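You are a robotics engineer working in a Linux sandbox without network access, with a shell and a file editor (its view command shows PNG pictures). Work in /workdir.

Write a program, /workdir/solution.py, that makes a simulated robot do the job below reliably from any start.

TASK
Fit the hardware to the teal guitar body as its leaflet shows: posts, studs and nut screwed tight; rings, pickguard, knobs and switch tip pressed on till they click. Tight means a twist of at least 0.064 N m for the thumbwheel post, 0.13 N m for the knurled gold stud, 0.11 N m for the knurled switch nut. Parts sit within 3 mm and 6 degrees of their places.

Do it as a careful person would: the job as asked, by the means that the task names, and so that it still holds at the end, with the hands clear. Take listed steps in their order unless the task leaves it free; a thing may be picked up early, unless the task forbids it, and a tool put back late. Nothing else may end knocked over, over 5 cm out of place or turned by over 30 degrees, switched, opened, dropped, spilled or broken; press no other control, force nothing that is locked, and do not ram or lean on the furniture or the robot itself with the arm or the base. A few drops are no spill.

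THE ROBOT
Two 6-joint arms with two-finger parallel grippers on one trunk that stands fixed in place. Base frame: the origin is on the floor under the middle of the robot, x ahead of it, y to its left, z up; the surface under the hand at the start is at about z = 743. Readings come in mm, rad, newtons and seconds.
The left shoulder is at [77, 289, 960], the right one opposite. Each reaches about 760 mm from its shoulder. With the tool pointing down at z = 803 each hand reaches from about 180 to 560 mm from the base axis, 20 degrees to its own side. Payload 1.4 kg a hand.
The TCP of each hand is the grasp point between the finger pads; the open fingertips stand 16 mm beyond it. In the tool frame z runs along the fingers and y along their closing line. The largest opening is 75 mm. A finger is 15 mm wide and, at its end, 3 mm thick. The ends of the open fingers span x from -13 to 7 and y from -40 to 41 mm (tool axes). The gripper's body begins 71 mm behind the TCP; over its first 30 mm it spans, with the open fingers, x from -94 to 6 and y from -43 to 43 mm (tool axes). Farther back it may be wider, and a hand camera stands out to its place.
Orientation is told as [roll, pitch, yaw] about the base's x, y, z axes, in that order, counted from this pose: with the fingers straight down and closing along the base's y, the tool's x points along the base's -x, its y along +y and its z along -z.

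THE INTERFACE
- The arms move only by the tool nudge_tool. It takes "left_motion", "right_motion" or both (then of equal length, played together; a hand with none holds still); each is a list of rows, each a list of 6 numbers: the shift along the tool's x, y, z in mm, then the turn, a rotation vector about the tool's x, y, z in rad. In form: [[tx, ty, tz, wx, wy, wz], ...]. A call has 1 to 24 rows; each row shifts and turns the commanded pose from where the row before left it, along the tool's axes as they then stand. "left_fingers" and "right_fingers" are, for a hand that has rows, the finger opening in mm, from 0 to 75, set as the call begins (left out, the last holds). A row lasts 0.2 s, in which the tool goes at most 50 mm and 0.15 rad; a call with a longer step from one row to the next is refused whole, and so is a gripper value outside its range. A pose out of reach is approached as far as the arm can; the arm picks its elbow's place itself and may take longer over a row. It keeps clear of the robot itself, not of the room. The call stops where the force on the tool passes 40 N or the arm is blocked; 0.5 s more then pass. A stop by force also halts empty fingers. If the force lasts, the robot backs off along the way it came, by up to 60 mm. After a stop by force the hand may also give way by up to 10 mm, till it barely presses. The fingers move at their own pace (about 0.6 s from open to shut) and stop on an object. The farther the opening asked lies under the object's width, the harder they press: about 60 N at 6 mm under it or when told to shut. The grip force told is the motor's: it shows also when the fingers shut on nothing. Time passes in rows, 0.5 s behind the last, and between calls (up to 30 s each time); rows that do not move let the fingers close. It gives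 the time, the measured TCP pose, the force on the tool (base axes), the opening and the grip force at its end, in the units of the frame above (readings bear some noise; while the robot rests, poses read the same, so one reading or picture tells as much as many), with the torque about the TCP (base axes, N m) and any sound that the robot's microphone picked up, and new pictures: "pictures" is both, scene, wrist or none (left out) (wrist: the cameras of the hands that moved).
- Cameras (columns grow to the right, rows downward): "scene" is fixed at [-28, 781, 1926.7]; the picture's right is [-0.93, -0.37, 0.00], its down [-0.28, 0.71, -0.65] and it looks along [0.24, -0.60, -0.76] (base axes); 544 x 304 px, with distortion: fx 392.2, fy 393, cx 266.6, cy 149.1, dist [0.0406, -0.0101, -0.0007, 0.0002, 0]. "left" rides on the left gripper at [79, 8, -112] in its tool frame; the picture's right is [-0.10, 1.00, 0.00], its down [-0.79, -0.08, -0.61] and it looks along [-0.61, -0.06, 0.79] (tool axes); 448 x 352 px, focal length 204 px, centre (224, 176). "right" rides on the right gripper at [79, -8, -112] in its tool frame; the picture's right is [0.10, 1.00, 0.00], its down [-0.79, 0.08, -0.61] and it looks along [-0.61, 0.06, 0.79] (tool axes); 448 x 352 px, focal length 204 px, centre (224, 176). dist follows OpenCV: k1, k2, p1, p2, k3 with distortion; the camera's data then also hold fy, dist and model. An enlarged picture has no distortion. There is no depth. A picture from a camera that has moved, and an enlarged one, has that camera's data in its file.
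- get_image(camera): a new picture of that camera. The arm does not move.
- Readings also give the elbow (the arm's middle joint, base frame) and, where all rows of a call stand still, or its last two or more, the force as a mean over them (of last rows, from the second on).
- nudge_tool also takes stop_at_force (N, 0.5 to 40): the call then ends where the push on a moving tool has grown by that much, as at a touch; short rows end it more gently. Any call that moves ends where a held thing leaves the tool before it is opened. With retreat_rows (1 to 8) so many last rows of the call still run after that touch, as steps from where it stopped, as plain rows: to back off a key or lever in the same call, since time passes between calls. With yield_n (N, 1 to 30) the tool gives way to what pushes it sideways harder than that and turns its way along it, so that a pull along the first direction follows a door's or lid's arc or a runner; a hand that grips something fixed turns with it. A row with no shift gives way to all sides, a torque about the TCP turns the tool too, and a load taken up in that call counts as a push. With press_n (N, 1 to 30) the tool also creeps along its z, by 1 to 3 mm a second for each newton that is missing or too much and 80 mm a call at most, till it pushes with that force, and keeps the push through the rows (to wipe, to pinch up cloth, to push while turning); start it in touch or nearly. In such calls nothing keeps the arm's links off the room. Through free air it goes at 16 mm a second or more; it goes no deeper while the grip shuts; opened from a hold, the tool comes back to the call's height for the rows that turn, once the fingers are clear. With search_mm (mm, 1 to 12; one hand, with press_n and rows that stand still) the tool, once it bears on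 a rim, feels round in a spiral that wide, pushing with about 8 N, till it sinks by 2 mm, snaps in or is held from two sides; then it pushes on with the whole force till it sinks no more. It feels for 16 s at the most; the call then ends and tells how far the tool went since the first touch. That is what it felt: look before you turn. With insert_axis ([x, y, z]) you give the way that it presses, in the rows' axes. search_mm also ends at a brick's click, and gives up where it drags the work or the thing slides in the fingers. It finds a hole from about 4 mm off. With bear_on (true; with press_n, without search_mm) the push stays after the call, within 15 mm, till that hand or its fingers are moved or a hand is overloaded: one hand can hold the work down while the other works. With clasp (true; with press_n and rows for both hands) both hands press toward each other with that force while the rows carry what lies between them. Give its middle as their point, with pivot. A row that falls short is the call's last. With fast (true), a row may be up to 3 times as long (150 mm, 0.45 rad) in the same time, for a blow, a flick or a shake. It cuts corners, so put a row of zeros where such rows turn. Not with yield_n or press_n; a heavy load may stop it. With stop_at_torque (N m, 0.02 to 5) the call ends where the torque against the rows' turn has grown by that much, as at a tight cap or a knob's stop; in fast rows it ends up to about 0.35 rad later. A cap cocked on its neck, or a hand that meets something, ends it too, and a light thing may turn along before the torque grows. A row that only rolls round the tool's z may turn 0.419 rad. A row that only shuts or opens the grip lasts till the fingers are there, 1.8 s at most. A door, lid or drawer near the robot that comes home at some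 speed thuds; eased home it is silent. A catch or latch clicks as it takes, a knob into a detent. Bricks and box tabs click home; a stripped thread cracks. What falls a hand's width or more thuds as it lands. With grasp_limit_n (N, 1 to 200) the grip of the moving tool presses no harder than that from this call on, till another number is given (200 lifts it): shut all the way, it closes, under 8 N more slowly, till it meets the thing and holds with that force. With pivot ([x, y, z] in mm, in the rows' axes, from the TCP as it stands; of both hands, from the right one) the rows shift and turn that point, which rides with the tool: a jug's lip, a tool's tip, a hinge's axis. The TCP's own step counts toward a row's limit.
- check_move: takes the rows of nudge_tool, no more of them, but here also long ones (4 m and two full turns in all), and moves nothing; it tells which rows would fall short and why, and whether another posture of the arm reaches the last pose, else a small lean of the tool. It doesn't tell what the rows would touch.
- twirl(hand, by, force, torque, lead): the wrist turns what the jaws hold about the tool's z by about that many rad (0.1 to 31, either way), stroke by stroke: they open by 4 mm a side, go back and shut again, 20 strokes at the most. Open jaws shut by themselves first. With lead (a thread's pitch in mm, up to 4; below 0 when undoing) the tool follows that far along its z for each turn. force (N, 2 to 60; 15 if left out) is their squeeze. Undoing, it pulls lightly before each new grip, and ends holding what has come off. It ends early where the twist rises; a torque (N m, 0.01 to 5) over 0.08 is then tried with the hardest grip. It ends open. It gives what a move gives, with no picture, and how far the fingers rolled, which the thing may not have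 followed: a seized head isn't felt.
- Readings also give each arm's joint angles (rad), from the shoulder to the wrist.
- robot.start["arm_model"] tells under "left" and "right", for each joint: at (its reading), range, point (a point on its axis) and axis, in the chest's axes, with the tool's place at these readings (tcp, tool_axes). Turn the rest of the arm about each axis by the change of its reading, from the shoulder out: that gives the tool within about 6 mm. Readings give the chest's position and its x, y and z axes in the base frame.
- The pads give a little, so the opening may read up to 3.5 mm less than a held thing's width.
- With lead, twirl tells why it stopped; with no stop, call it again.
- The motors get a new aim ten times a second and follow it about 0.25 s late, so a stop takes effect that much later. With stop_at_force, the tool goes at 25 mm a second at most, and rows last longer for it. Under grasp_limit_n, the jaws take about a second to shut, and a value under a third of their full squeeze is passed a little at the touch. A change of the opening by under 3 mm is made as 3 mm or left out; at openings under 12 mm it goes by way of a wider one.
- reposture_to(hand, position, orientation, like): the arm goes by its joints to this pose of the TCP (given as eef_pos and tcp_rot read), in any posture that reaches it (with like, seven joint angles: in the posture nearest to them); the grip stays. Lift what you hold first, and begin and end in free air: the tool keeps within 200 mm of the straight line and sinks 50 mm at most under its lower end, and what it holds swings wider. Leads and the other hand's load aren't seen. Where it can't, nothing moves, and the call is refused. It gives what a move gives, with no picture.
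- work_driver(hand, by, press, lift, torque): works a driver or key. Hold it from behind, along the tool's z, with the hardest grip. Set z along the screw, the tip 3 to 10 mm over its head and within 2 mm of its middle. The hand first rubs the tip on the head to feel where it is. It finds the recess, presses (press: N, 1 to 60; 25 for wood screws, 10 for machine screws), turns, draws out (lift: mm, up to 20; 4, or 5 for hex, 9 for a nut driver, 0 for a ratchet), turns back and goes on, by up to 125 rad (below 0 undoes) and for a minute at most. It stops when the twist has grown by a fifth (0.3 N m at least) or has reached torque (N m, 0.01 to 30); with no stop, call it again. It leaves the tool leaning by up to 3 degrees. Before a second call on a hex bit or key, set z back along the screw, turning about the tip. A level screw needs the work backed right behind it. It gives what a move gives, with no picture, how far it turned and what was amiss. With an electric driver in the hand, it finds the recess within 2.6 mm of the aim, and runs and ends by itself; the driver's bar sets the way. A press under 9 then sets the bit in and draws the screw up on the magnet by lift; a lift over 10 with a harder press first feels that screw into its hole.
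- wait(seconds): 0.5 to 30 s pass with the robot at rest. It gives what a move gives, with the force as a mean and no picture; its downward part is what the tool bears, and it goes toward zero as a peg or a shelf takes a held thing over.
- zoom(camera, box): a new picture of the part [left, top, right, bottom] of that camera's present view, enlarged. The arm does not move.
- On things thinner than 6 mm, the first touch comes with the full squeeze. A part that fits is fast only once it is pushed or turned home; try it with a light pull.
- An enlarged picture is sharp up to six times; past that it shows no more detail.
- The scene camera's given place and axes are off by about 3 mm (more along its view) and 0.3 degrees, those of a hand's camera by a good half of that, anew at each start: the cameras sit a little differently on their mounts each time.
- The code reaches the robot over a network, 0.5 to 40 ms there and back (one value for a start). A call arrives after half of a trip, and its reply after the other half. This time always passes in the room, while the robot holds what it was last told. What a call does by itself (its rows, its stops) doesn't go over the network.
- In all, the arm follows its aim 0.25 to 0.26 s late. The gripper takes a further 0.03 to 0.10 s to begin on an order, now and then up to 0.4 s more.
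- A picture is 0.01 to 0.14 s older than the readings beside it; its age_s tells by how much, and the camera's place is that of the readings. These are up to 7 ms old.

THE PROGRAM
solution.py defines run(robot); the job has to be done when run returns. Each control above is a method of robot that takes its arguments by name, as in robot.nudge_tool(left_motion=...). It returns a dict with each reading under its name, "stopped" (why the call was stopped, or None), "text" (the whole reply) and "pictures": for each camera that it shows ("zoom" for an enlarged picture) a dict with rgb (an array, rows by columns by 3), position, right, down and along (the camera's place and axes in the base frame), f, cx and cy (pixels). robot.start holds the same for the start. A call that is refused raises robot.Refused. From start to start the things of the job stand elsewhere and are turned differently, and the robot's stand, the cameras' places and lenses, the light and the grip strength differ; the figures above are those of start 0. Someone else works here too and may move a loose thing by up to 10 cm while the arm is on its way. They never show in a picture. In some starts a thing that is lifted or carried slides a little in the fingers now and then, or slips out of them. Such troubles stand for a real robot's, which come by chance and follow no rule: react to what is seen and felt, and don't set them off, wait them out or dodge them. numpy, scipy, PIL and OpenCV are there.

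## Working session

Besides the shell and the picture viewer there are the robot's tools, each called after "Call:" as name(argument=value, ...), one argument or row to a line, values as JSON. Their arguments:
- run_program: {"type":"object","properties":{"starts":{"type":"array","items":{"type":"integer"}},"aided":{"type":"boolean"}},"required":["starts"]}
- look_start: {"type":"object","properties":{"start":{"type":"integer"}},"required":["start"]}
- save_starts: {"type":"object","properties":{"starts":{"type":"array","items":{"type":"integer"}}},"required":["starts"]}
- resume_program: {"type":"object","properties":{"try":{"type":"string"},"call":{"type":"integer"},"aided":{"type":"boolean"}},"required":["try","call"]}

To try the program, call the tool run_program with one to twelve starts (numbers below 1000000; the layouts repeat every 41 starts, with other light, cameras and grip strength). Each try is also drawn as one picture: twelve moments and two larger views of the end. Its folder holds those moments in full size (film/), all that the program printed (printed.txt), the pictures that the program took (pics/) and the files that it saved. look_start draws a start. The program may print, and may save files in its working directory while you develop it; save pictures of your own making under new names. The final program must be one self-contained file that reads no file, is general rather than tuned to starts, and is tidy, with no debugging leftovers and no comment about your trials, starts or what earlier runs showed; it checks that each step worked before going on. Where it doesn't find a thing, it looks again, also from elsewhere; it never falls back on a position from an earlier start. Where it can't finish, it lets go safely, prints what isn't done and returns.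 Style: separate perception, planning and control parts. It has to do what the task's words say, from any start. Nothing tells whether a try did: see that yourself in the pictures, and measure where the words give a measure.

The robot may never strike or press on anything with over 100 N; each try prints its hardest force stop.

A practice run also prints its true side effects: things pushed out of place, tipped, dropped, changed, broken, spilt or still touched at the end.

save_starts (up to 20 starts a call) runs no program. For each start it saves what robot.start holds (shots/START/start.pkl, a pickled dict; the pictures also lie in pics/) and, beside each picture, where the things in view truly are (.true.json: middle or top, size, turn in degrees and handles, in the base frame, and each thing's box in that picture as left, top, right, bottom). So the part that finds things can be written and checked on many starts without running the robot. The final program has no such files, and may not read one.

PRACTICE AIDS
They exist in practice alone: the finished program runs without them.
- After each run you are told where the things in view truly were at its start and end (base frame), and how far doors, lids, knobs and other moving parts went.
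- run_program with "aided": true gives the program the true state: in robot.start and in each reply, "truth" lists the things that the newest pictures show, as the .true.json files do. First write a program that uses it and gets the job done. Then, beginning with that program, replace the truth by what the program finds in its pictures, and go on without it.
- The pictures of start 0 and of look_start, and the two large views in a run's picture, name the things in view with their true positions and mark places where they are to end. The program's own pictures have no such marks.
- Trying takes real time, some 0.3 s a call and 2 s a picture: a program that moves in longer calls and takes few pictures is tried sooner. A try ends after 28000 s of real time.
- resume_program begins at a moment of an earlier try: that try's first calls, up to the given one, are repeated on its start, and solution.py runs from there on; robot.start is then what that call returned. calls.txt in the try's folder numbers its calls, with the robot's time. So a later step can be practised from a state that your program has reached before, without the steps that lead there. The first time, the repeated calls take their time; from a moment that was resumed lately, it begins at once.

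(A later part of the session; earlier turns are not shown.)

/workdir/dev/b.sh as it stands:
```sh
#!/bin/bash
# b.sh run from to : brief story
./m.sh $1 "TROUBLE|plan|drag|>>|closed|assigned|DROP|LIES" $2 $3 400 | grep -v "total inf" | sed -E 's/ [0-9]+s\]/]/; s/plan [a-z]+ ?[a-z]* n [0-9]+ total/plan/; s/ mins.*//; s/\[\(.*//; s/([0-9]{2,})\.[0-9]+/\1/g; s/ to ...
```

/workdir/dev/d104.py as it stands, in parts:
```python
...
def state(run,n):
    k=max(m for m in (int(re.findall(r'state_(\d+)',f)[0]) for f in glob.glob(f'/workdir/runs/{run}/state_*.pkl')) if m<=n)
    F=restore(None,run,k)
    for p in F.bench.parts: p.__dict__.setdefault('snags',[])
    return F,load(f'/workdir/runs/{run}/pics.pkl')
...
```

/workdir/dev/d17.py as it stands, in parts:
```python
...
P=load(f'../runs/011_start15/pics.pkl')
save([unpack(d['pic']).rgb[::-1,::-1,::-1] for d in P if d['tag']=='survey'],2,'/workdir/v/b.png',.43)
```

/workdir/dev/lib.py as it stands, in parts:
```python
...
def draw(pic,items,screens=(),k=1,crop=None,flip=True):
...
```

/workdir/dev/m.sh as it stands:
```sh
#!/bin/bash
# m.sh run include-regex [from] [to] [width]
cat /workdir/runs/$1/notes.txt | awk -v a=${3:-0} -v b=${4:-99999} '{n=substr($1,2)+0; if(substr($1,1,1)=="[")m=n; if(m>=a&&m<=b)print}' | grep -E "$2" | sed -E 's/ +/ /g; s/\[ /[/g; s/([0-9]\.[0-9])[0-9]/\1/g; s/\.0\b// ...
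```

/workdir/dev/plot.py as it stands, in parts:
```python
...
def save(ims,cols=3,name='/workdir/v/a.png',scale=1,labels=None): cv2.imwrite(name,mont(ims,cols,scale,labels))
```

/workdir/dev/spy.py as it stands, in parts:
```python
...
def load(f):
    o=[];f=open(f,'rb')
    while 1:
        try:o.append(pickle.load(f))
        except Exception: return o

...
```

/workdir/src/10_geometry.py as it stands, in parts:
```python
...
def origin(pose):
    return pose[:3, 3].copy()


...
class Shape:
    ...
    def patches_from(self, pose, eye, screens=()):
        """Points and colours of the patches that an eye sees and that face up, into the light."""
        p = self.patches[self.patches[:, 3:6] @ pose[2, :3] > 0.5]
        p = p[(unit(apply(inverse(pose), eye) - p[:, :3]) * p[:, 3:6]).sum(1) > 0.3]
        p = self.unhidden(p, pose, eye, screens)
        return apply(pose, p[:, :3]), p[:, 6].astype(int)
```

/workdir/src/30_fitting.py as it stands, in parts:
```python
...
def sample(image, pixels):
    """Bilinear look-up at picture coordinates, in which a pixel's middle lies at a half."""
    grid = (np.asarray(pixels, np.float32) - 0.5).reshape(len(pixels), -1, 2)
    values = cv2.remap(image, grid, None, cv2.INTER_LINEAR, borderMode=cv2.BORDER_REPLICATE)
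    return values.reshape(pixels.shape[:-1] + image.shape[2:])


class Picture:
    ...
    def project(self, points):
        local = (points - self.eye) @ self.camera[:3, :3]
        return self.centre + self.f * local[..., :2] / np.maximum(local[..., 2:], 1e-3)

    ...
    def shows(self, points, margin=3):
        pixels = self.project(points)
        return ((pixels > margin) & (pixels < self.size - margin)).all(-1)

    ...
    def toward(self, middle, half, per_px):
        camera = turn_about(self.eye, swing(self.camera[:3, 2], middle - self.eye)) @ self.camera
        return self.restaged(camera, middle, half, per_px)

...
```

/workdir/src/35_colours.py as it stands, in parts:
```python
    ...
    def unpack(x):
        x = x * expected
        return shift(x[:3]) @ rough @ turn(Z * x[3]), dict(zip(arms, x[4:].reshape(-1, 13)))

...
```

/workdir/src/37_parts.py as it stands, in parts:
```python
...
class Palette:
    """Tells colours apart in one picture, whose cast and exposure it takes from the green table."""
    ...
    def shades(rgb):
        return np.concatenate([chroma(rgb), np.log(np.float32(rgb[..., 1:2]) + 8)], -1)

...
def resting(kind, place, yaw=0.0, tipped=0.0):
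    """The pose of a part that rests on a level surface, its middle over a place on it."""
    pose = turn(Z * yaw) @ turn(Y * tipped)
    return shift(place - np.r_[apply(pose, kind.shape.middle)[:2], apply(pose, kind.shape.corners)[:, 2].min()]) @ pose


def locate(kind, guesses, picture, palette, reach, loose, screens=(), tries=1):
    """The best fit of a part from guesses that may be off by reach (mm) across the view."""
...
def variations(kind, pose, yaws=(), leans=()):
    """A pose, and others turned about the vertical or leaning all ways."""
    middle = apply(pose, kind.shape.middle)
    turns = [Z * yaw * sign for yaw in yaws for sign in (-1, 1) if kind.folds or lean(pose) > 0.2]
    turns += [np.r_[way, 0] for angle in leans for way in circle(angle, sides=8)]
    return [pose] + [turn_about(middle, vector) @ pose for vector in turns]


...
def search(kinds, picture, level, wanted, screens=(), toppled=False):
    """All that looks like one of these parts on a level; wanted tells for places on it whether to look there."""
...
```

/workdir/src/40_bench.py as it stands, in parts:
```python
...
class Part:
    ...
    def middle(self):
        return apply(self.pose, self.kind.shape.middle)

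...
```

View /workdir/v/a.png

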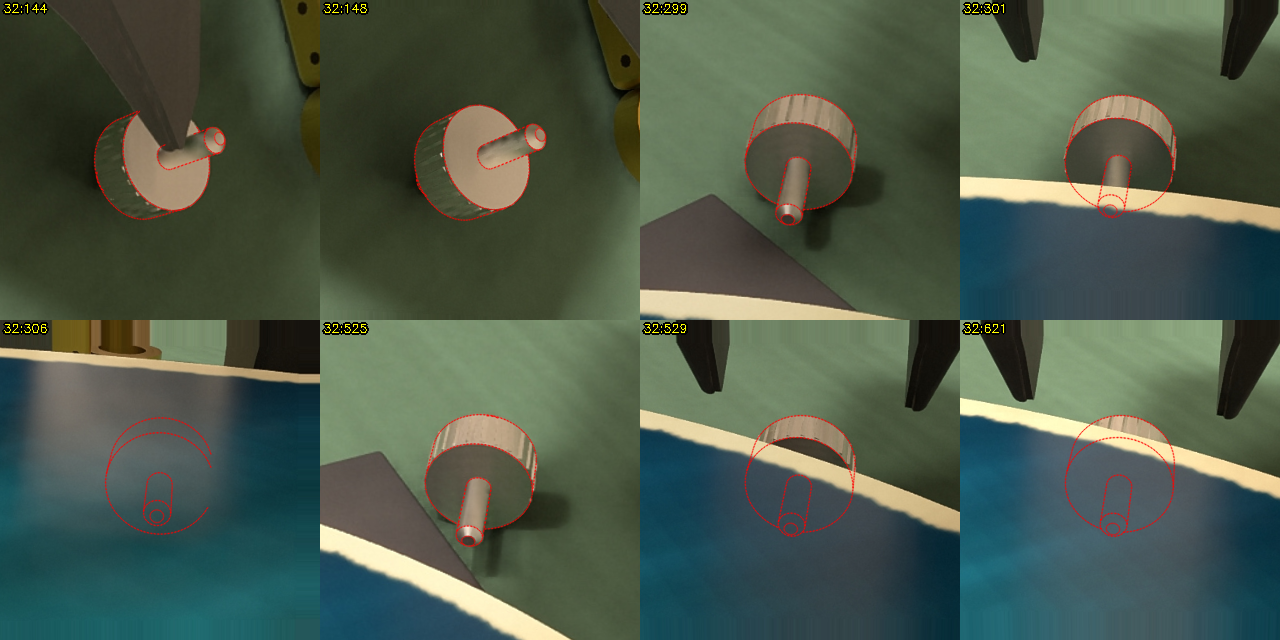

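```bash
cd /workdir/dev && cat pick.py | head -c 2000; cat ../src/15_kinematics.py; cat ../src/60_arm.py | head -c 17000
```

```text
"""pick.py W run:n[:R] ... : nearest kept picture at or before call n; R = half-size mm (0 = whole)"""
from spy import *; from plot import *
W=int(sys.argv[1]);ims=[];lab=[];C={}
for a in sys.argv[2:]:
    run,n,*R=a.split(':');run=run if '_' in run else os.environ['RUN']+'_start'+run
    D=C.setdefault(run,None) or load(f'/workdir/runs/{run}/pics.pkl');C[run]=D
    d=[d for d in D if d['n']<=int(n) and (R==['0'] or 'kind' in d)][-1];p=unpack(d['pic']);it=[]
    if 'kind' in d:
        sh=KINDS[d['kind']].shape;r=float(R[0]) if R else sh.radius*1.1+9;it=[(sh,d['pose'])]
        if r: p=p.toward(apply(d['pose'],sh.middle),r,2*r/W)
    elif d['tag']=='body': it=[(BODY,d['pose'])]
    ims.append(draw(p,[] if os.environ.get('RAW') else it,k=W/p.size[0]));lab.append('%s:%d'%(run.split('start')[1],d['n']))
save(ims,max(1,min(len(ims),1500//W)),labels=lab)
# =====================================================================================================
# KINEMATICS: six angles (azimuth, shoulder, elbow, wrist pitch, wrist yaw, roll), alike for both arms
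# =====================================================================================================

LINKS = np.array([(0, 0, 0), (20, 0, 0), (0, 0, 264), (-60, 0, 245), (0, 0, 73.9), (0, 0, 0), (44, 0, 166.5)])
AXES = np.array([Z, Y, Y, Y, -X, -Z])
RANGES = np.array([(-2.5, 2.5), (-1.535, 2.059), (0.25, 3.054), (-1.535, 1.535), (-1.535, 1.535), (-2.059, 2.059)])
USUAL_ANGLES = np.array([0, 0.7, 1.5, 0.9, 0, 0])
STIFFNESS = np.array([80, 80, 80, 10, 10, 10]) * 1e3     # N mm / rad
DOWN = np.diag([-1.0, 1.0, -1.0, 1.0])


def joint_frames(base, angles):
    """The frames of the six joints and of the tool, for one set of angles or an array of them."""
    angles = np.asarray(angles, float)
    frame, frames = shift(base), []
    for k, axis in enumerate(AXES):
        cross = np.zeros((4, 4))
        cross[:3, :3] = np.cross(np.eye(3), axis)
        angle = angles[..., k, None, None]
        frame = frame @ shift(LINKS[k]) @ (np.eye(4) + np.sin(angle) * cross + (1 - np.cos(angle)) * (cross @ cross))
        frames.append(frame)
    return frames + [frame @ shift(LINKS[-1])]


def forward(base, angles):
    return joint_frames(base, angles)[-1]


def jacobian_at(base, angles, point):
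    """How a point that rides on the tool shifts, and how the tool turns, with each joint."""
    frames = np.stack(joint_frames(base, angles)[:-1], -3)
    axes = np.einsum("...kij,kj->...ki", frames[..., :3, :3], AXES)
    return np.concatenate([np.cross(axes, point[..., None, :] - frames[..., :3, 3]), axes], -1).swapaxes(-1, -2)


def give(base, angles, point, force):
    """How far the joints must be aimed beyond their angles for their springs to press a point down with a force (N)."""
    return -force * jacobian_at(base, angles, point)[..., 2, :] / STIFFNESS


def backward(base, tools):
    """The angles for one tool pose or an array of them, elbow up; not numbers where it is too far."""
    wrist = tools[..., :3, 3] - tools[..., :3, :3] @ LINKS[-1] - base
    azimuth = np.arctan2(wrist[..., 1], wrist[..., 0])
    out = np.stack([np.cos(azimuth), np.sin(azimuth), 0 * azimuth], -1)
    side = np.einsum("...i,...ij->...j", np.cross(Z, out), tools[..., :3, :3])
    pitch = np.arctan2((out * tools[..., :3, 2]).sum(-1), tools[..., 2, 2]) % (2 * np.pi)
    far = (out * wrist).sum(-1) - LINKS[1, 0] - LINKS[4, 2] * np.sin(pitch)
    high = wrist[..., 2] - LINKS[4, 2] * np.cos(pitch)
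    upper, fore = length(LINKS[2]), length(LINKS[3])
    with np.errstate(invalid="ignore"):
        bend = np.arccos((far ** 2 + high ** 2 - upper ** 2 - fore ** 2) / (2 * upper * fore))
    shoulder = np.arctan2(far, high) - np.arctan2(fore * np.sin(bend), upper + fore * np.cos(bend))
    elbow = bend - np.arctan2(LINKS[3, 0], LINKS[3, 2])
    return np.stack([azimuth, shoulder, elbow, pitch - shoulder - elbow, np.arcsin(np.clip(side[..., 2], -1, 1)),
                     np.arctan2(-side[..., 0], side[..., 1])], -1)


def leeway(angles):
    """How far the angles are from the nearest joint limit; negative beyond it."""
    return np.nan_to_num(np.minimum(angles - RANGES[:, 0], RANGES[:, 1] - angles).min(-1), nan=-1.0)


def hand_pose(point, yaw=0.0, tilt=0.0):
    """Fingers down with the camera behind them; tilt swings the fingers away from the camera's side."""
    return shift(point) @ turn(Z * yaw) @ turn(-Y * tilt) @ DOWN
# =====================================================================================================
# CONTROL 1: one arm with soft, sticky joints, and its camera
# =====================================================================================================

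LAG = np.array([(-4.3, -10, -10, -7, -7.5, -7.5),        # rad by which a motor trails its aim, either way
                (4.3, 7.5, 7, 7, 7.5, 7.5)]) * 1e-3
PLAY = np.array([2.7, 1.2, 0.8, 1.0, 1.4, 0.5]) * 1e-3   # rad by which a link trails its motor
SCATTER = np.array([1.8, 4, 5, 4, 2.5, 2.5]) * 1e-3      # rad by which a joint that moves misses its mark
SHOULDER, ELBOW = np.eye(6)[1:3]
ROW_LIMITS = np.array([49, 0.148])                       # mm and rad
VIEW = np.array([448, 352])


class Stopped(Trouble):
    """The robot ended a motion early."""


def fewest_joints(jacobian, error):
    """Turns that undo an error with as few joints as will do, since each that moves adds its own scatter."""
    options = []
    for used in (np.arange(1, 64)[:, None] >> np.arange(6)) & 1:
        part = jacobian * used
        step = np.linalg.solve(part.T @ part + 20 * np.eye(6), part.T @ error)
        options.append((16 * length(part @ step - error) ** 2 + length(part * SCATTER) ** 2, step))
    return min(options, key=lambda option: option[0])[1]


class Arm:
    def __init__(self, robot, side):
        self.robot, self.side, self.sign = robot, side, 1 if side == "left" else -1
        self.base = np.array([60.0, 300.0 * self.sign, 959.9])
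        self.mount, self.f = camera_mount(self.sign), robot.start["pictures"][side]["f"]
        self.errors = np.zeros(12)
        self.motors, self.slack = None, np.zeros(6)
        self.trim = np.zeros((2, 6))    # by which the motors are found to trail more than usual
        self.sounds = []
        self.held, self.grip, self.width = None, None, 0.0    # the part in the fingers, its pose and width there
        self.absorb(robot.start)
        self.aim, self.adrift = self.motors.copy(), True
        self.usual_offset = self.offset_of(robot.start["pictures"][side])

    # ---- readings

    def absorb(self, reply):
        def read(name):
            return np.array(reply[f"{self.side}_{name}"], float)

        q, sign = read("joint angles"), self.sign
        motors = np.array([-sign * q[0], q[1], q[3], q[4], sign * (q[5] - np.pi / 2), sign * q[6]])
        roll, pitch, yaw = read("tcp_rot")
        by_pose = backward(self.base, shift(read("eef_pos")) @ turn(Z * yaw) @ turn(Y * pitch) @ turn(X * roll) @ DOWN)
        if np.abs(by_pose - motors).max() < 0.008:
            motors = (motors + by_pose) / 2
        if self.motors is not None:
            self.slack = np.clip(self.slack - (motors - self.motors), -PLAY, PLAY)
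        self.motors, self.opening, self.moment = motors, float(read("opening")), read("moment")
        self.force = read("mean force" if f"{self.side}_mean force" in reply else "contact_force")
        self.sounds += [str(value) for name, value in reply.items() if "sound" in name or "heard" in name]
        return reply

    @property
    def links(self):
        return self.motors + self.slack

    @property
    def angles(self):
        return self.links + self.errors[:6] + self.errors[6:12] * (self.links - USUAL_ANGLES)

    @property
    def tool(self):
        return forward(self.base, self.angles)

    @property
    def clicked(self):
        return any("snap" in sound or "click" in sound for sound in self.sounds)

    @property
    def empty(self):
        return self.opening < 0.6 * self.width - 1.6

    def as_read(self, angles):
        return USUAL_ANGLES + (angles - self.errors[:6] - USUAL_ANGLES) / (1 + self.errors[6:12])

    # ---- pictures

    def finder(self, tool=None):
        """A blank picture with the whole view's geometry."""
        return Picture(np.zeros((*VIEW[::-1], 0)), self.f, VIEW / 2, (self.tool if tool is None else tool) @ self.mount)

    def offset_of(self, shot):
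        return shot["position"] - origin(forward(self.base, self.motors) @ camera_mount(self.sign))

    def shoot(self, middle, zoom):
        half = VIEW / zoom / 2
        middle = np.clip(middle, half, VIEW - half)
        if zoom > 1.05:
            return self.robot.zoom(camera=self.side, box=np.r_[middle - half, middle + half].tolist())["pictures"]["zoom"]
        return self.robot.get_image(camera=self.side)["pictures"][self.side]

    def picture(self, middle=VIEW / 2, zoom=1.0):
        """Take a picture; if its camera's place shows that the arm has crept on since it was read, read it again."""
        shot = self.shoot(middle, zoom)
        if length(self.offset_of(shot) - self.usual_offset) > 0.9:
            say('  crept', self.offset_of(shot) - self.usual_offset)  #D
            self.absorb(self.robot.wait(seconds=0.5))
            shot = self.shoot(middle, zoom)
        self.usual_offset += (self.offset_of(shot) - self.usual_offset) / 4
        return Picture(shot["rgb"], shot["f"], (shot["cx"], shot["cy"]), self.tool @ self.mount,
                       hand_solids(self.tool, self.opening))

    def picture_of(self, points, margin):
        """The closest picture that shows the points with so many mm around them."""
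        finder = self.finder()
        pixels = np.clip(finder.project(points), 0, VIEW)
        extent = np.ptp(pixels, axis=0) + 2 * margin * self.f / max(np.median(finder.depth(points)), 50)
        return self.picture((pixels.min(0) + pixels.max(0)) / 2, np.clip((VIEW / extent).min(), 1, 6))

    def panorama(self, zoom=4):
        """The half of the view that the hand leaves free, pieced together from enlarged pictures."""
        tiles = [self.picture(VIEW * (column + 0.5, row + 0.5) / zoom, zoom * 0.99)
                 for row in range((zoom + 1) // 2) for column in range(zoom)]
        return pieced_together(self.picture(), tiles)

    # ---- motion

    def synchronise(self):
        """Give the robot an absolute aim, since rows only ever move it by differences."""
        pose = forward(self.base, self.aim)
        orientation = Rotation.from_matrix((pose @ DOWN)[:3, :3]).as_euler("xyz").tolist()
        try:
            reply = self.robot.reposture_to(hand=self.side, position=origin(pose).tolist(), orientation=orientation)
        except self.robot.Refused:
            return
        self.adrift = bool(self.absorb(reply)["stopped"])

    def rows(self, aims):
        poses = forward(self.base, np.vstack([self.aim, aims]))
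        steps = np.linalg.inv(poses[:-1]) @ poses[1:]
        return np.c_[steps[:, :3, 3], Rotation.from_matrix(steps[:, :3, :3]).as_rotvec()]

    def play(self, aims, opening=None, **options):
        """Send aims for the motors, a fifth of a second each."""
        aims = np.clip(aims, RANGES[:, 0] + 0.004, RANGES[:, 1] - 0.004)
        longest = ROW_LIMITS * (3 if options.get("fast") else 1)
        while (sizes := np.linalg.norm(self.rows(aims).reshape(-1, 2, 3), axis=2) / longest).max() > 1:
            aims = np.vstack([np.linspace(a, b, int(size) + 2)[1:] for a, b, size in zip([self.aim, *aims], aims, sizes.max(1))])
        if opening is not None:
            options[f"{self.side}_fingers"] = float(np.clip(opening, 0, 75))
        for part in np.array_split(aims, -(-len(aims) // 24)):
            try:
                reply = self.absorb(self.robot.nudge_tool(**{f"{self.side}_motion": self.rows(part).tolist()}, **options))
            except self.robot.Refused as refusal:
                raise Trouble(f"the {self.side} arm refuses: {refusal}") from refusal
            self.aim = part[-1]
            failure = reply["stopped"] or next((name for name in reply if "out of reach" in name), None)
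            if failure:
                self.aim, self.adrift = self.motors.copy(), True
                if not reply["stopped"]:
                    self.synchronise()
                raise Stopped(f"the {self.side} arm: {failure}")

    def lead_at(self, angles):
        """How far below or above the links the aims must lie to move them; the shoulder's share grows with its load."""
        out = length((origin(joint_frames(self.base, angles)[4]) - self.base)[:2])
        return LAG * (1 + SHOULDER * np.interp(out, (280, 420, 490), (0, 0.6, 1.1))) + np.outer([-1, 1], PLAY) + self.trim

    def learn(self, ways, wanted):
        """Take note of how far the joints that were led down (-1) or up (1) fell short."""
        short = np.clip(wanted - self.links, LAG[0], LAG[1])
        self.trim = np.clip(self.trim + 0.25 * short * (ways == [[-1], [1]]), 0.8 * LAG[0], -0.8 * LAG[0])

    def follow(self, path, opening=None, rest=1, free=True, fingers_first=False, **options):
        """Move through true joint angles, with aims that lead by as much as friction and play take up."""
        path = self.as_read(np.asarray(path))
        limits, lead, aims = self.lead_at(path[-1]), self.aim - self.links, []
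        for angles, step in zip(path, np.diff(np.vstack([self.links, path]), axis=0)):
            lead = np.clip(np.clip(lead, *limits) + step * np.ptp(limits, axis=0) / 0.001, *limits)
            aims.append(angles + lead)
        self.play([self.aim] * fingers_first + aims + aims[-1:] * rest, opening, **options)
        if free and rest:
            self.learn(np.select(lead == limits, (-1, 1), 0), path[-1])

    def step(self, turns, free=True, rows=1, **options):
        """Turn some joints a little, while the aims of the others rest in the middle of their friction."""
        limits, wanted, before = self.lead_at(self.motors), self.links + turns, self.motors
        aim = wanted + np.select([turns < 0, turns > 0], limits, limits.mean(0) - self.slack)
        self.play(np.linspace(aim - turns, aim, rows + 1)[1:], **options)
        if free:
            self.learn(np.sign(turns), wanted + np.sign(turns) * SCATTER * (np.abs(self.motors - before) < 0.0008))

    def relax(self, rows=1, **options):
        """Bring all aims to where the joints neither push nor move, and would sooner sink than rise."""
        neutral = self.motors + self.lead_at(self.motors).mean(0) + 0.002 * (SHOULDER + ELBOW)
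        self.play(np.linspace(self.aim, neutral, rows + 1)[1:], **options)

    def miss(self, pose, point):
        """The shift of a point on the tool, and the turn, that are still lacking to a pose."""
        return np.r_[apply(pose, point) - apply(self.tool, point), rotvec(pose @ inverse(self.tool))]

    def settle(self, pose, point, weights, tries):
        """Close in on a pose till the weighted miss is under 1; tell how large it is in the end."""
        trim = self.trim
        for _ in range(tries):
            error = weights @ self.miss(pose, point)
            say('   settle', _, self.miss(pose, point) * [1, 1, 1, 57, 57, 57], length(error))  #D
            if length(error) < 1:
                break
            self.step(fewest_joints(weights @ jacobian_at(self.base, self.angles, apply(self.tool, point)), error))
        error = weights @ self.miss(pose, point)
        if error[2] < -1.5:    # held up by something, which tells nothing of the friction
            self.trim = trim
        return length(error)

    def through(self, poses):
        """The angles for a row of poses, of which all but the last may be left out if they are out of reach."""
        path = backward(self.base, np.array(poses))
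        reached = leeway(self.as_read(path)) > -0.02
        if not reached[-1] or reached.mean() < 0.7:
            raise Trouble(f"a pose is out of the {self.side} arm's reach")
        return path[reached]

    def line(self, start, end, speed):
        """Angles along a straight line that is eased in and out; speed is in mm a row."""
        span = max(length(origin(end) - origin(start)), 150 * length(rotvec(end @ inverse(start))))
        return self.through([blend(start, end, share) for share in eased(span / speed)])

    def glide(self, pose, speed=12.0, **options):
        self.follow(self.line(self.tool, pose, speed), **options)

    def push(self, pose, point, force):
        """Aim so far beyond a pose that the joints' springs press a point of the tool down with a force (N)."""
        angles = self.through([pose])[0]
        beyond = give(self.base, angles, apply(pose, point), force)
        aim = self.as_read(angles) + beyond + np.clip(beyond, *self.lead_at(angles))
        self.play(np.vstack([np.linspace(self.aim, aim, 7)[1:], aim, aim]))
```

```bash
cd /workdir/dev && ./m.sh 041_start35 "assigned" 0 150 | cut -c12- | tr '\n' ';' | head -c 1500; cat > d135.py <<'E'
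from spy import *; from plot import *
run=sys.argv[1];D=load(f'/workdir/runs/{run}/pics.pkl');ims=[];lab=[]
for a in sys.argv[2:]:
    tag,n,x,y,R=a.split(':')
    for d in D:
        if d['tag']==tag and (d['n']==int(n) if tag=='again' else d['n']<=int(n)):
            p=unpack(d['pic']);c=np.r_[float(x),float(y),748]
            if p.shows(c): ims.append(draw(p.toward(c,float(R),float(R)/185),[]));lab.append('%d %s %s'%(d['n'],x,y))
save(ims,4,labels=lab)
E
python d135.py 041_start35 survey:145:745:70:110 survey:145:747:-440:110 again:942:740:-440:110 2>&1 | head -c 800
```

```text
assigned thumbwheel post 0.8 [601 318.8 753.5 ] 0;assigned thumbwheel post 0.8 [678 68 752.9] 0;assigned tailpiece 0.9 [570.2 172.3 743.7] 0;assigned gold stud 0.9 [345 125 750.4] 0;assigned gold stud 0.9 [376.1 219 752.3] 0;assigned black humbucker 0.8 [347.3 -574 751.9] 0;assigned silver humbucker 0.9 [354.7 -481.1 748.3] 0;assigned cream humbucker 0.8 [299.5 -660.1 753.1] 0;assigned pickup ring 1 [700.8 -551.2 744.2] 0;assigned pickup ring 1 [656.6 -661.3 745] 0;assigned pickup ring 0.9 [487.6 -656.7 745.9] 0;assigned pickguard 1 [574.9 -528.5 756] 0;assigned black knob 0.8 [327.8 54.6 746.6] 0;assigned amber knob 0.9 [321.7 216.3 749.4] 0;assigned amber knob 0.9 [375.2 264.4 749.7] 0;assigned switch plate 1 [447.7 -562.1 743.4] 0;assigned switch nut 0.8 [300.5 98.8 742] 0;assigned switch tip 0.8 [318.8 294.3 748.8] 0;assigned bridge 0.7 [749 -461.5 754] 1.4;assigned black knob 0.8 [434.2 287.6 745.1] 3.1;
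```

View /workdir/v/a.png

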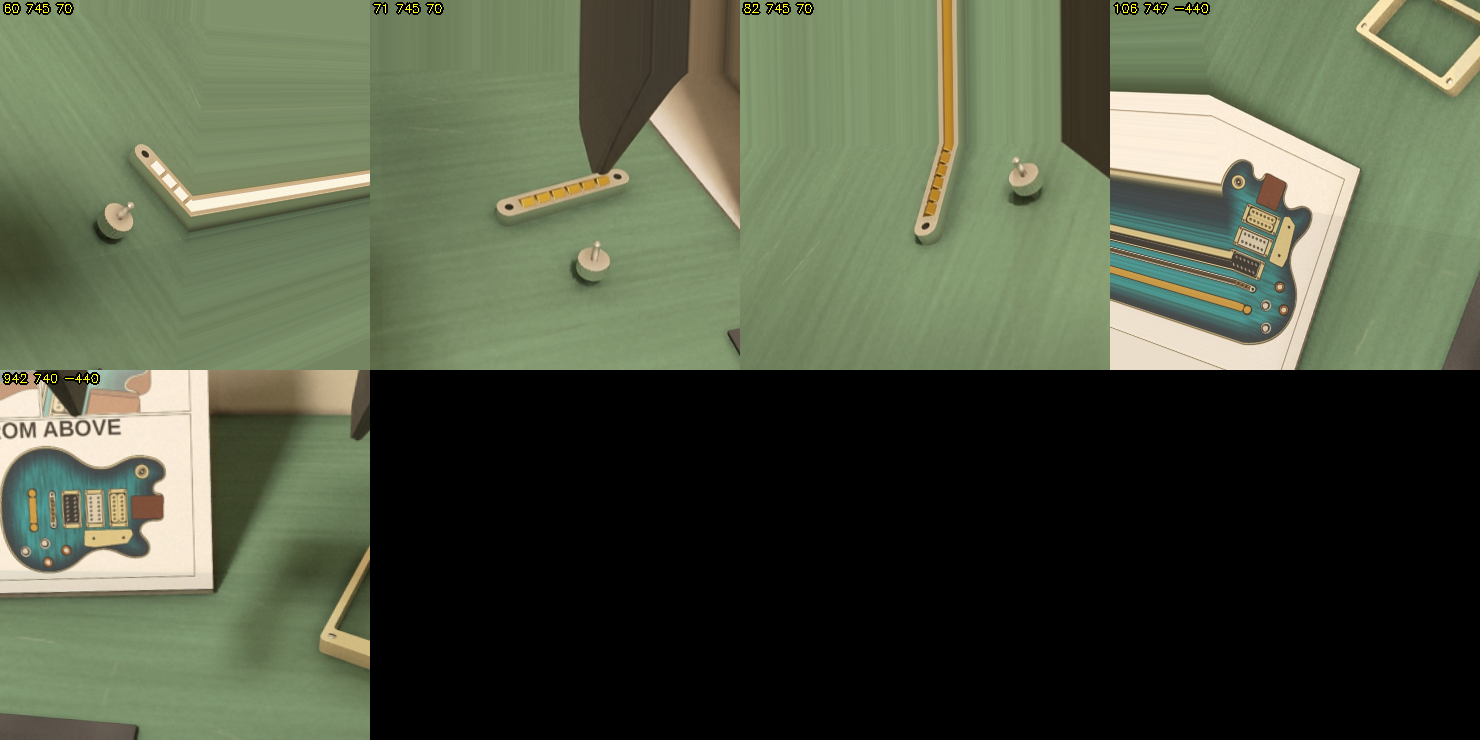

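```bash
cd /workdir/dev && cat > d136.py <<'E'
from d104 import *
import lib
F,D=state('041_start35',150);b=F.bench;P=[unpack(d['pic']) for d in D if d['tag']=='survey'][:8]
for p in P[:3]:
    f=locate(BRIDGE,variations(BRIDGE,resting(BRIDGE,np.r_[742,62,b.table],.15),(.06,.12)),p,Palette(p),15,((6,6,2),(.015,.015,.2)))
    sp,c=BRIDGE.shape.patches_from(f.pose,p.eye,p.hand);pal=Palette(p)
    print(f.middle,'sup %.2f hue %.2f form %.2f merit %.2f'%(f.support,f.hue,f.form,f.merit))
    s=pal.shades(sample(p.smooth,p.project(sp)))-pal.green;ok=p.shows(sp)
    print([np.median(s[(c==k)&ok],0) for k in (STEEL,GOLD)])
    print([(x.middle.round(),round(x.merit,2)) for x in search([BRIDGE],p,b.table,lambda at:at[...,0]<830)])
old=lib.likely_places
def lp(*a):
    r=old(*a);print([origin(x)[:2].round() for x in r]);cv2.imwrite('/workdir/v/b.png',np.hstack([a[1].rgb[...,::-1],np.dstack([a[2]*255]*3)]));return r
lib.likely_places=lp;search([BRIDGE],P[1],b.table,lambda at:at[...,0]<830)
E
python d136.py 2>&1 | head -c 2500; ./m.sh 041_start40 "." 1203 1212 150; RUN=041 python pick.py 370 40:1203:70 40:1207:70 40:1210:70 40:1229:70 40:1232:70 40:1252:70 40:1256:70  2>&1 | head -c 600
```

```text
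[ WARN:0@5.444] global loadsave.cpp:1063 imwrite_ Unsupported depth image for selected encoder is fallbacked to CV_8U.
[739.95  61.54 742.77] sup 0.48 hue 0.67 form 0.48 merit 0.45
[array([0.24, 0.08, 0.26], dtype=float32), array([0.18, 0.16, 0.47], dtype=float32)]
[]
[740.13  64.99 742.93] sup 0.75 hue 1.00 form 0.75 merit 0.75
[array([0.24, 0.08, 0.22], dtype=float32), array([ 0.37, -0.5 ,  0.04], dtype=float32)]
[]
[738.57  62.93 743.21] sup 0.67 hue 1.00 form 0.67 merit 0.67
[array([0.23, 0.09, 0.38], dtype=float32), array([ 0.42, -0.6 ,  0.03], dtype=float32)]
[(array([736.,  65., 746.]), 0.67)]
[array([800., 385.]), array([575., 179.]), array([ 739., -363.]), array([737., -26.]), array([800., 424.]), array([ 788., -254.]), array([ 716., -332.]), array([822., 271.])]
[1203 1370s] attitude [(0, 0.7, 90), (0, 0.7, 100), (1.5, 0.4, -194), (3.1, 0.7, -65)]
[1203 1370s] part sup 0.7 hue 1 merit 0.7 moved [-3.2 4 7] lean 0 z 741.7
[1203 1370s] drag silver humbucker 6.8 [-63.6 17.5 0. ] tilt 0.9 side -0.8 [0. -0. 22.6]
[1207 1374s] attitude [(0, 0.6, 87), (0, 0.6, 87), (1.7, 0.5, -88), (3.1, 0.6, -103)]
[1207 1374s] part sup 0.6 hue 1 merit 0.6 moved [-1.2 0.5 -0.3] lean 0 z 741.4
```

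View /workdir/v/a.png

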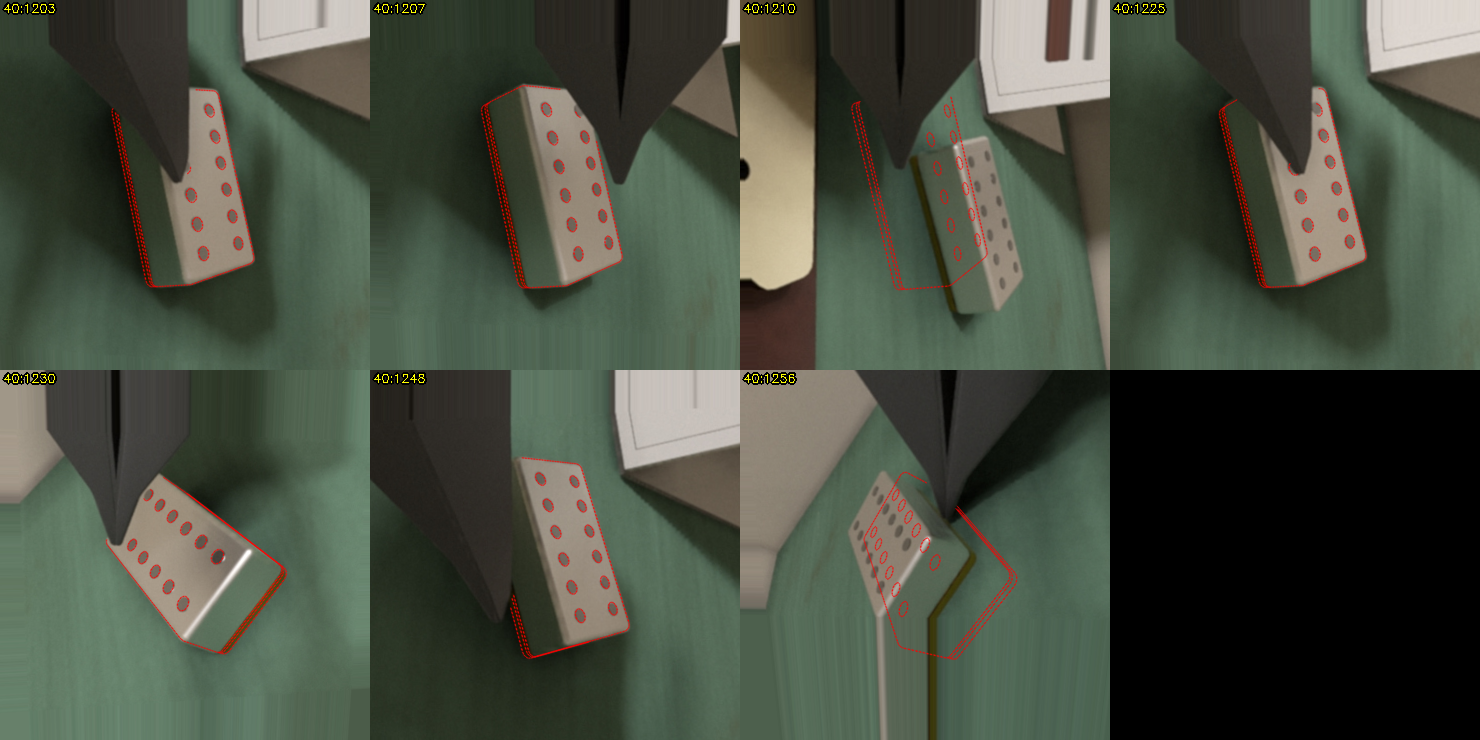

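View /workdir/v/b.png

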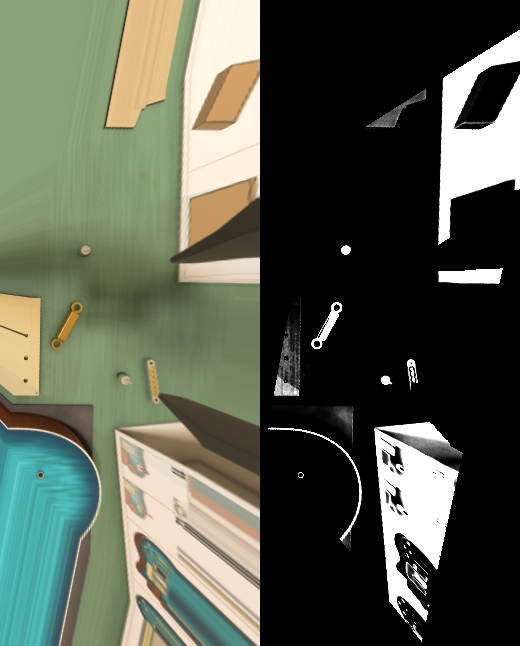

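```bash
cd /workdir && rm -rf src_bak_ctx12 && cp -r src src_bak_ctx12 && cd dev && grep -n "BODY_SLAB\|blind(" ../src/* && sed -n '/^class Solid/,/^class Shape/p' ../src/10_geometry.py && grep -h "\] drag" ../runs/0[34]*/notes.txt | awk '{print}' | grep -E "\[ *-?0\.[0-9]* +-?0\.[0-9]* +[0-9.]+ *\]$" | cut -c1-120 | head -20
```

```text
../src/20_models.py:179:BODY_SLAB = Solid([(x, y, z) for x in (-220, 160) for y in (-100, 100) for z in (-40, -0.8)])
../src/40_bench.py:147:        solids = self.solids(part) + BODY.placed(self.body) + [BODY_SLAB.moved(self.body)]
../src/50_planning.py:65:def blind(tools):
../src/50_planning.py:96:    costs = np.where(sensible, 4 * tilt ** 2 + 30 * side ** 2 + 1.5 * blind(tools), np.inf)
../src/80_skills.py:43:            sight_part(self.arm, self.bench, self.part, reach, 0.6 if blind(self.arm.tool) else 0.45)
../src/80_skills.py:45:            if not blind(self.arm.tool):
class Solid:
    """The convex hull of some points."""

    def __init__(self, corners, planes=None):
        self.corners = np.asarray(corners, float)
        self.planes = np.unique(ConvexHull(self.corners).equations.round(5), axis=0) if planes is None else planes
        self.middle = (self.corners.min(0) + self.corners.max(0)) / 2
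        self.radius = np.linalg.norm(self.corners - self.middle, axis=1).max()

    def moved(self, pose):
        return Solid(apply(pose, self.corners), self.planes @ inverse(pose))

    def gap(self, points):
        """A lower bound of each point's distance from the solid, negative within."""
        return (points @ self.planes[:, :3].T + self.planes[:, 3]).max(1)

    def hides(self, points, eye, grow=-0.12):
        rays = unit(points - eye)
        sight = self.middle - eye
        near = np.flatnonzero(sight @ sight - (rays @ sight) ** 2 < (self.radius + abs(grow)) ** 2)
        start = points[near] @ self.planes[:, :3].T + self.planes[:, 3] - grow
        rate = -rays[near] @ self.planes[:, :3].T + 1e-9
        meet = -start / rate
        enter = np.where(rate < 0, meet, 0).max(1, initial=0)
        leave = np.where(rate > 0, meet, np.inf).min(1, initial=np.inf)
        hidden = np.zeros(len(points), bool)
        hidden[near] = enter < np.minimum(leave, np.linalg.norm(points[near] - eye, axis=1))
        return hidden


class Shape:
[222 241s] drag switch plate inf [-25.52  -4.99   0.  ] tilt 0.3 side -0.3 [-0.    0.    0.54]
[929 1068s] drag switch nut inf [-25.3   -5.98   0.  ] tilt 0.3 side -0.3 [-0.   -0.    1.09]
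[1857 2000s] drag amber knob inf [-25.07   6.87   0.  ] tilt 0.3 side -0.3 [0.   0.01 9.55]
[1876 2022s] drag amber knob inf [-25.07   6.88   0.  ] tilt 0.3 side -0.3 [-0.    0.02  9.63]
[1894 2048s] drag amber knob inf [-25.07   6.91   0.  ] tilt 0.3 side -0.3 [0.   0.02 9.61]
[1912 2074s] drag amber knob inf [-25.07   6.9    0.  ] tilt 2.86 side 0.28 [0.01 0.04 5.72]
[1610 1804s] drag amber knob 6.23 [-25.06   6.93   0.  ] tilt 0.96 side 0.82 [-0.02  0.02 15.61]
[1614 1814s] drag amber knob 6.31 [-25.02   7.06   0.  ] tilt 0.96 side -0.82 [ 0.   -0.   15.57]
[1633 1838s] drag amber knob 6.16 [-25.06   6.95   0.  ] tilt 0.96 side 0.82 [-0.02  0.07 15.67]
[1636 1845s] drag amber knob 6.19 [-25.02   7.07   0.  ] tilt 0.96 side -0.82 [ 0.   -0.   15.57]
[1660 1880s] drag amber knob 6.19 [-25.05   6.98   0.  ] tilt 0.96 side -0.82 [-0.    0.04 15.62]
[1663 1887s] drag amber knob 6.21 [-25.02   7.08   0.  ] tilt 0.96 side -0.82 [-0.   -0.   15.57]
[1681 1903s] drag amber knob 6.23 [-25.05   6.97   0.  ] tilt 0.97 side 0.82 [-0.04  0.06 15.66]
[1684 1910s] drag amber knob 6.27 [-25.02   7.09   0.  ] tilt 0.96 side -0.82 [ 0.   -0.   15.57]
[1703 1934s] drag amber knob 6.11 [-25.05   6.98   0.  ] tilt 0.96 side -0.82 [-0.02  0.06 15.65]
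[1706 1941s] drag amber knob 6.19 [-25.02   7.08   0.  ] tilt 0.96 side -0.82 [-0.   -0.   15.57]
[1724 1958s] drag amber knob 6.12 [-25.06   6.94   0.  ] tilt 0.96 side 0.82 [ 0.01  0.04 15.62]
[1727 1965s] drag amber knob 6.04 [-25.01   7.09   0.  ] tilt 0.96 side -0.82 [ 0.   -0.   15.57]
[1746 1989s] drag amber knob 5.97 [-25.05   6.98   0.  ] tilt 0.97 side 0.82 [-0.03  0.06 15.66]
[1749 1996s] drag amber knob 5.98 [-25.01   7.09   0.  ] tilt 0.96 side -0.82 [ 0.   -0.   15.57]
```

```bash
cd /workdir/dev && ./m.sh 041_start33 "." 1322 1338 170 | grep -v settle | head -c 2600; echo; echo; ./m.sh 041_start38 "plan|TROUB|take|closed|>>" 1195 1240 190 | head -c 2000; echo; ./m.sh 041_start31 "TROUB|seated| part" 712 755 190 | head -c 2500;  ./m.sh 041_start33 "TROUB|seated| part" 540 549 190
```

```text
[1328 1575s] assigned pickup ring 0.9 [751.3 -376.2 745.1] 0
[1328 1575s] drag pickup ring 0.5 [-53.7 -38.3 0. ] tilt 0.7 side 0 [-0 24.9 6.1]
[1328 1575s] drag pickup ring 0.5 [-53.7 -38.3 0. ] tilt 0.7 side 0 [-0 24.9 6.1]
[1331 1581s] attitude [(0, 0.9, 224), (0, 0.9, 225)]
[1331 1581s] part sup 0.9 hue 1 merit 0.9 moved [1 0.7 -0.8] lean 0 z 740.2
[1331 1581s] drag pickup ring 1.8 [-53.6 -38.4 0. ] tilt 0.7 side 0 [-0. 19. 5.4]
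[1335 1586s] attitude [(0, 0.9, 204), (0, 0.9, 204)]
[1335 1586s] part sup 0.9 hue 1 merit 0.9 moved [-0.1 0.5 -1.4] lean 0 z 738.8
[1336 1588s] >> nudge_tool {'stopped': 'stopped in row 6 (right hand): the force on the tool passed its limit at 40 N (the readings are from after the stop); the commande
[1336 1588s] TROUBLE the right arm: stopped in row 6 (right hand): the force on the tool passed its limit at 40 N (the readings are from after the stop); the commanded po


[1195 1320s] take 7 [0.1 -0.7 -0.3] [3. -1.1 -1. ]
[1197 1321s] take 7 [-0.9 -0.6 -1.2 ] [1.5 -0.6 -0.2]
[1198 1322s] >> nudge_tool {'the right forearm leant on something, up to 11 N': ''}
[1199 1323s] >> nudge_tool {'the right forearm leant on something, up to 7 N': ''}
[1200 1324s] >> nudge_tool {'the right forearm leant on something, up to 7 N': ''}
[1202 1325s] >> nudge_tool {'the right forearm leant on something, up to 4 N': ''}
[1204 1326s] take 0 [-2.7 -10.5 2.1] [1.7 2.5 0.5]
[1205 1326s] >> nudge_tool {'the right forearm leant on something, up to 7 N': ''}
[1206 1327s] >> nudge_tool {'the right forearm leant on something, up to 5 N': ''}
[1207 1328s] >> nudge_tool {'the right forearm leant on something, up to 5 N': ''}
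[1208 1329s] >> nudge_tool {'the right forearm leant on something, up to 5 N': ''}
[1209 1329s] >> nudge_tool {'the right forearm leant on something, up to 4 N': ''}
[1210 1329s] take 0 [-1 -11.4 -3.1] [0.6 3.9 0.6]
[1211 1330s] >> nudge_tool {'stopped': 'stopped in row 1 (right hand): the arm was blocked (hand on something outside); the commanded pose is now the measured one', 'the right forearm leant 
[1211 1330s] TROUBLE the right arm: stopped in row 1 (right hand): the arm was blocked (hand on something outside); the commanded pose is now the measured one [('fit_part', 117), ('set_in', 
[1213 1334s] >> nudge_tool {'the right forearm leant on something, up to 5 N': ''}
[1220 1345s] plan switch plate n 88 total 6.1 pick 3.4 put 2 right w 34 tilt -0.4 -0.7 side -0.1 0 lean 0.2 0 from [409.5 -492.3 746.4] to 87 [504. -232. 785.5] mins [inf 3.4]
[1223 1355s] plan switch plate n 88 total 4.1 pick 3 put 0.8 right w 34 tilt -0.4 -0.4 side -0 0 lean 0 0 from [408.8 -492.7 745.5] to 44 [354. -452. 739.9] mins [inf 3]
[1225 1362s] take 7 [-2. 1.2 -2.5] [-1.4 -0.6 -0.1]
[1227 1363s] take 0 [-0.3 -0.2 0.7] [-0.3 -0.3 0.6]
[1230 1364s] take 0 [-1.7 -1.3 -0.2] [-0.2 0.1 -0.9]
[1234 1367s] take 0 [-0.7 -0.1 -0.4] [-0.5 0.3 -0.4]
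[1236 1370s] closed 32.6 
[716 904s] seated 0.8 [0.1 0.1 6.3 -0.2 -0.2 0]
[716 904s] part sup 0.8 hue 0.8 merit 0.8 moved [0 0.1 0.6 ] lean 0 z 783.5
[720 918s] part sup 0.3 hue 0 merit 0.2 moved [13.7 12.8 4.3] lean 0 z 741.8
[720 918s] TROUBLE the gold stud is not where it was [('fit_part', 117), ('set_in', 92), ('fetch', 173), ('approach', 198), ('approach', 56), ('sight', 43), ('sight_part', 32), ('adopt', 21)
[732 941s] part sup 0.1 hue 0 merit 0 moved [28.6 11.6 6.8] lean 0 z 744.3
[749 959s] seated 0.8 [0.4 0.9 0.3 0 0.3 -0.1]
[749 959s] part sup 0.8 hue 1 merit 0.8 moved [0.9 -0.4 0.3] lean 0 z 786.6
[754 974s] part sup 0.2 hue 0.6 merit 0.2 moved [-14.8 5.8 0.8] lean 0 z 739.1
[754 974s] TROUBLE the gold stud is not where it was [('fit_part', 117), ('set_in', 92), ('fetch', 173), ('approach', 198), ('approach', 56), ('sight', 43), ('sight_part', 32), ('adopt', 21)
[545 564s] seated 0.9 [0.3 -0.2 6.5 -0 0.3 0]
[545 564s] part sup 0.9 hue 1 merit 0.9 moved [-0 -0 -0.2] lean 0 z 782.2
[548 568s] part sup 0 hue 0 merit 0 moved [7.2 -17.7 3] lean 0 z 740.8
[548 568s] TROUBLE the gold stud is not where it was [('fit_part', 117), ('set_in', 92), ('fetch', 173), ('approach', 198), ('approach', 56), ('sight', 43), ('sight_part', 32), ('adopt', 21)
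```

```bash
cd /workdir/dev && cat > d137.py <<'E'
from spy import *
run=sys.argv[1];C=load(f'/workdir/runs/{run}/calls.pkl')
for n,name,kw,dt,r in C:
    if str(n) in sys.argv[3:]:
        s=sys.argv[2];print(n,name,np.array(r.get(s+'_joint angles')),r.get(s+'_eef_pos'),r.get(s+'_tcp_rot'),r.get(s+'_contact_force'),r.get(s+'_elbow'),[k for k in r if 'leant' in k])
E
python d137.py 041_start33 right 1332 1333 1334 1336 1337; python d137.py 041_start38 right 1196 1198 1202 1211; ./m.sh 041_start38 "plan" 1150 1195 200; grep -c leant ../runs/0{33,34,35,36,37,38,39,40,41}*/notes.txt | grep -v ":0"; ./b.sh 041_start33 1270 1420; RUN=041 python pick.py 370 38:1204:60 38:1210:60 33:1335:70 31:720:60 2>&1 | head -c 500
```

```text
1332 nudge_tool [-0.11  1.3   0.    0.62  0.47  1.6  -0.01] [712.8, -379.1, 798.5] [-0.042, -0.754, -0.098] [-4.2, 0.5, -0.1] [333.0, -329.8, 1031.0] []
1333 nudge_tool [-0.12  1.41  0.    0.49  0.5   1.6  -0.01] [717.1, -382.0, 773.5] [-0.044, -0.744, -0.096] [-0.6, 1.1, 0.2] [339.0, -331.8, 1001.9] []
1334 reposture_to [-0.12  1.41  0.    0.5   0.49  1.6  -0.01] [716.2, -381.8, 771.8] [-0.044, -0.742, -0.096] [0.3, 0.3, 0.7] [339.1, -332.1, 1004.2] []
1336 nudge_tool [-0.11  1.43  0.    0.53  0.45  1.61 -0.01] [716.0, -377.8, 753.6] [-0.05, -0.74, -0.089] [3.4, -0.2, 0.0] [339.8, -330.3, 997.2] []
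1337 nudge_tool [-0.11  1.43  0.    0.52  0.45  1.61 -0.01] [716.1, -377.9, 753.7] [-0.049, -0.74, -0.091] [2.2, -0.3, -0.9] [339.8, -330.3, 997.2] []
1196 nudge_tool [-0.43  0.95  0.    1.28  1.04  1.52 -0.73] [414.4, -486.5, 773.2] [0.13, 0.064, 0.295] [1.5, -0.6, -0.2] [274.1, -399.0, 1112.7] []
1198 nudge_tool [-0.43  0.98  0.    1.25  1.1   1.46 -0.78] [414.4, -478.8, 773.9] [0.199, 0.05, 0.335] [-2.9, 4.6, 1.4] [276.0, -401.0, 1108.0] ['the right forearm leant on something, up to 11 N']
1202 nudge_tool [-0.44  0.99  0.    1.26  1.06  1.46 -0.77] [416.2, -479.7, 765.0] [0.188, 0.04, 0.333] [1.7, 3.6, -0.1] [277.9, -401.1, 1106.0] ['the right forearm leant on something, up to 4 N']
1211 nudge_tool [-0.43  1.06  0.    1.13  1.22  1.46 -0.76] [409.4, -472.6, 770.0] [0.262, 0.119, 0.337] [0.2, 0.2, -0.2] [287.9, -403.9, 1090.0] ['the right forearm leant on something, up to 11 N']
[1181 1287s] plan switch plate n 87 total 4.1 pick 1.4 put 2 right w 34 tilt -0.4 -0.7 side -0.1 0 lean 0.3 0 from [413 -492.4 745.1] to 86 [502. -232. 784.4] mins [inf 1.4]
[1185 1300s] plan switch plate n 87 total 0.9 pick 0.4 put 0.3 right w 34 tilt -0.3 -0.3 side 0 0 lean 0 0 from [410.3 -492.4 746.2 ] to 44 [354. -452. 739.9] mins [inf 0.4]
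[1190 1312s] plan switch plate n 87 total 0.9 pick 0.4 put 0.3 right w 34 tilt -0.3 -0.3 side 0 0 lean 0 0 from [409.1 -492.6 746] to 44 [354. -452. 739.9] mins [inf 0.4]
../runs/041_start38/notes.txt:11
[1298] >> nudge_tool {'heard': 'snap'}
[1309] drag pickup ring 2.8 [-25. -7.1 0. ] tilt 0.7 side 0.7 [0. 16. 2.1]
[1328] assigned pickup ring 0.9 [751 -376 745] 0
[1331] drag pickup ring 1.8 [-53 -38 0. ] tilt 0.7 side 0 [-0. 19. 5.4]
[1336] >> nudge_tool {'stopped': 'stopped in row 6 (right hand): the force on the tool passed its limit at 40 N (the readings are from 
[1336] TROUBLE the right arm: stopped in row 6 (right hand): the force on the tool passed its limit at 40 N (the readings are from afte
[1353] assigned pickup ring 0.8 [750 -376 744] 0
[1357] drag pickup ring 2.2 [-25 2 0. ] tilt 0.7 side 0 [-0. 19. 5.4]
[1376] assigned pickup ring 0.8 [739. -374 745] 0
[1379] drag pickup ring -1 [-65 5.1 0. ] tilt 0.7 side 0 [-0. 19. 5.4]
[1398] assigned pickup ring 0.9 [695 -364 743] 0
[1401] drag pickup ring -1.4 [-47 45 0. ] tilt 0.5 side 0 [-0. 28. 4.5]
[1420] assigned pickup ring 0.8 [683 -328 744 ] 0
[1420] plan 10 pick 3.5 put 1.6 right w 46 tilt 0.5 0.5 side -0 0 lean 0 0 from [683 -328 740 ] to [490. -382. 740]
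```

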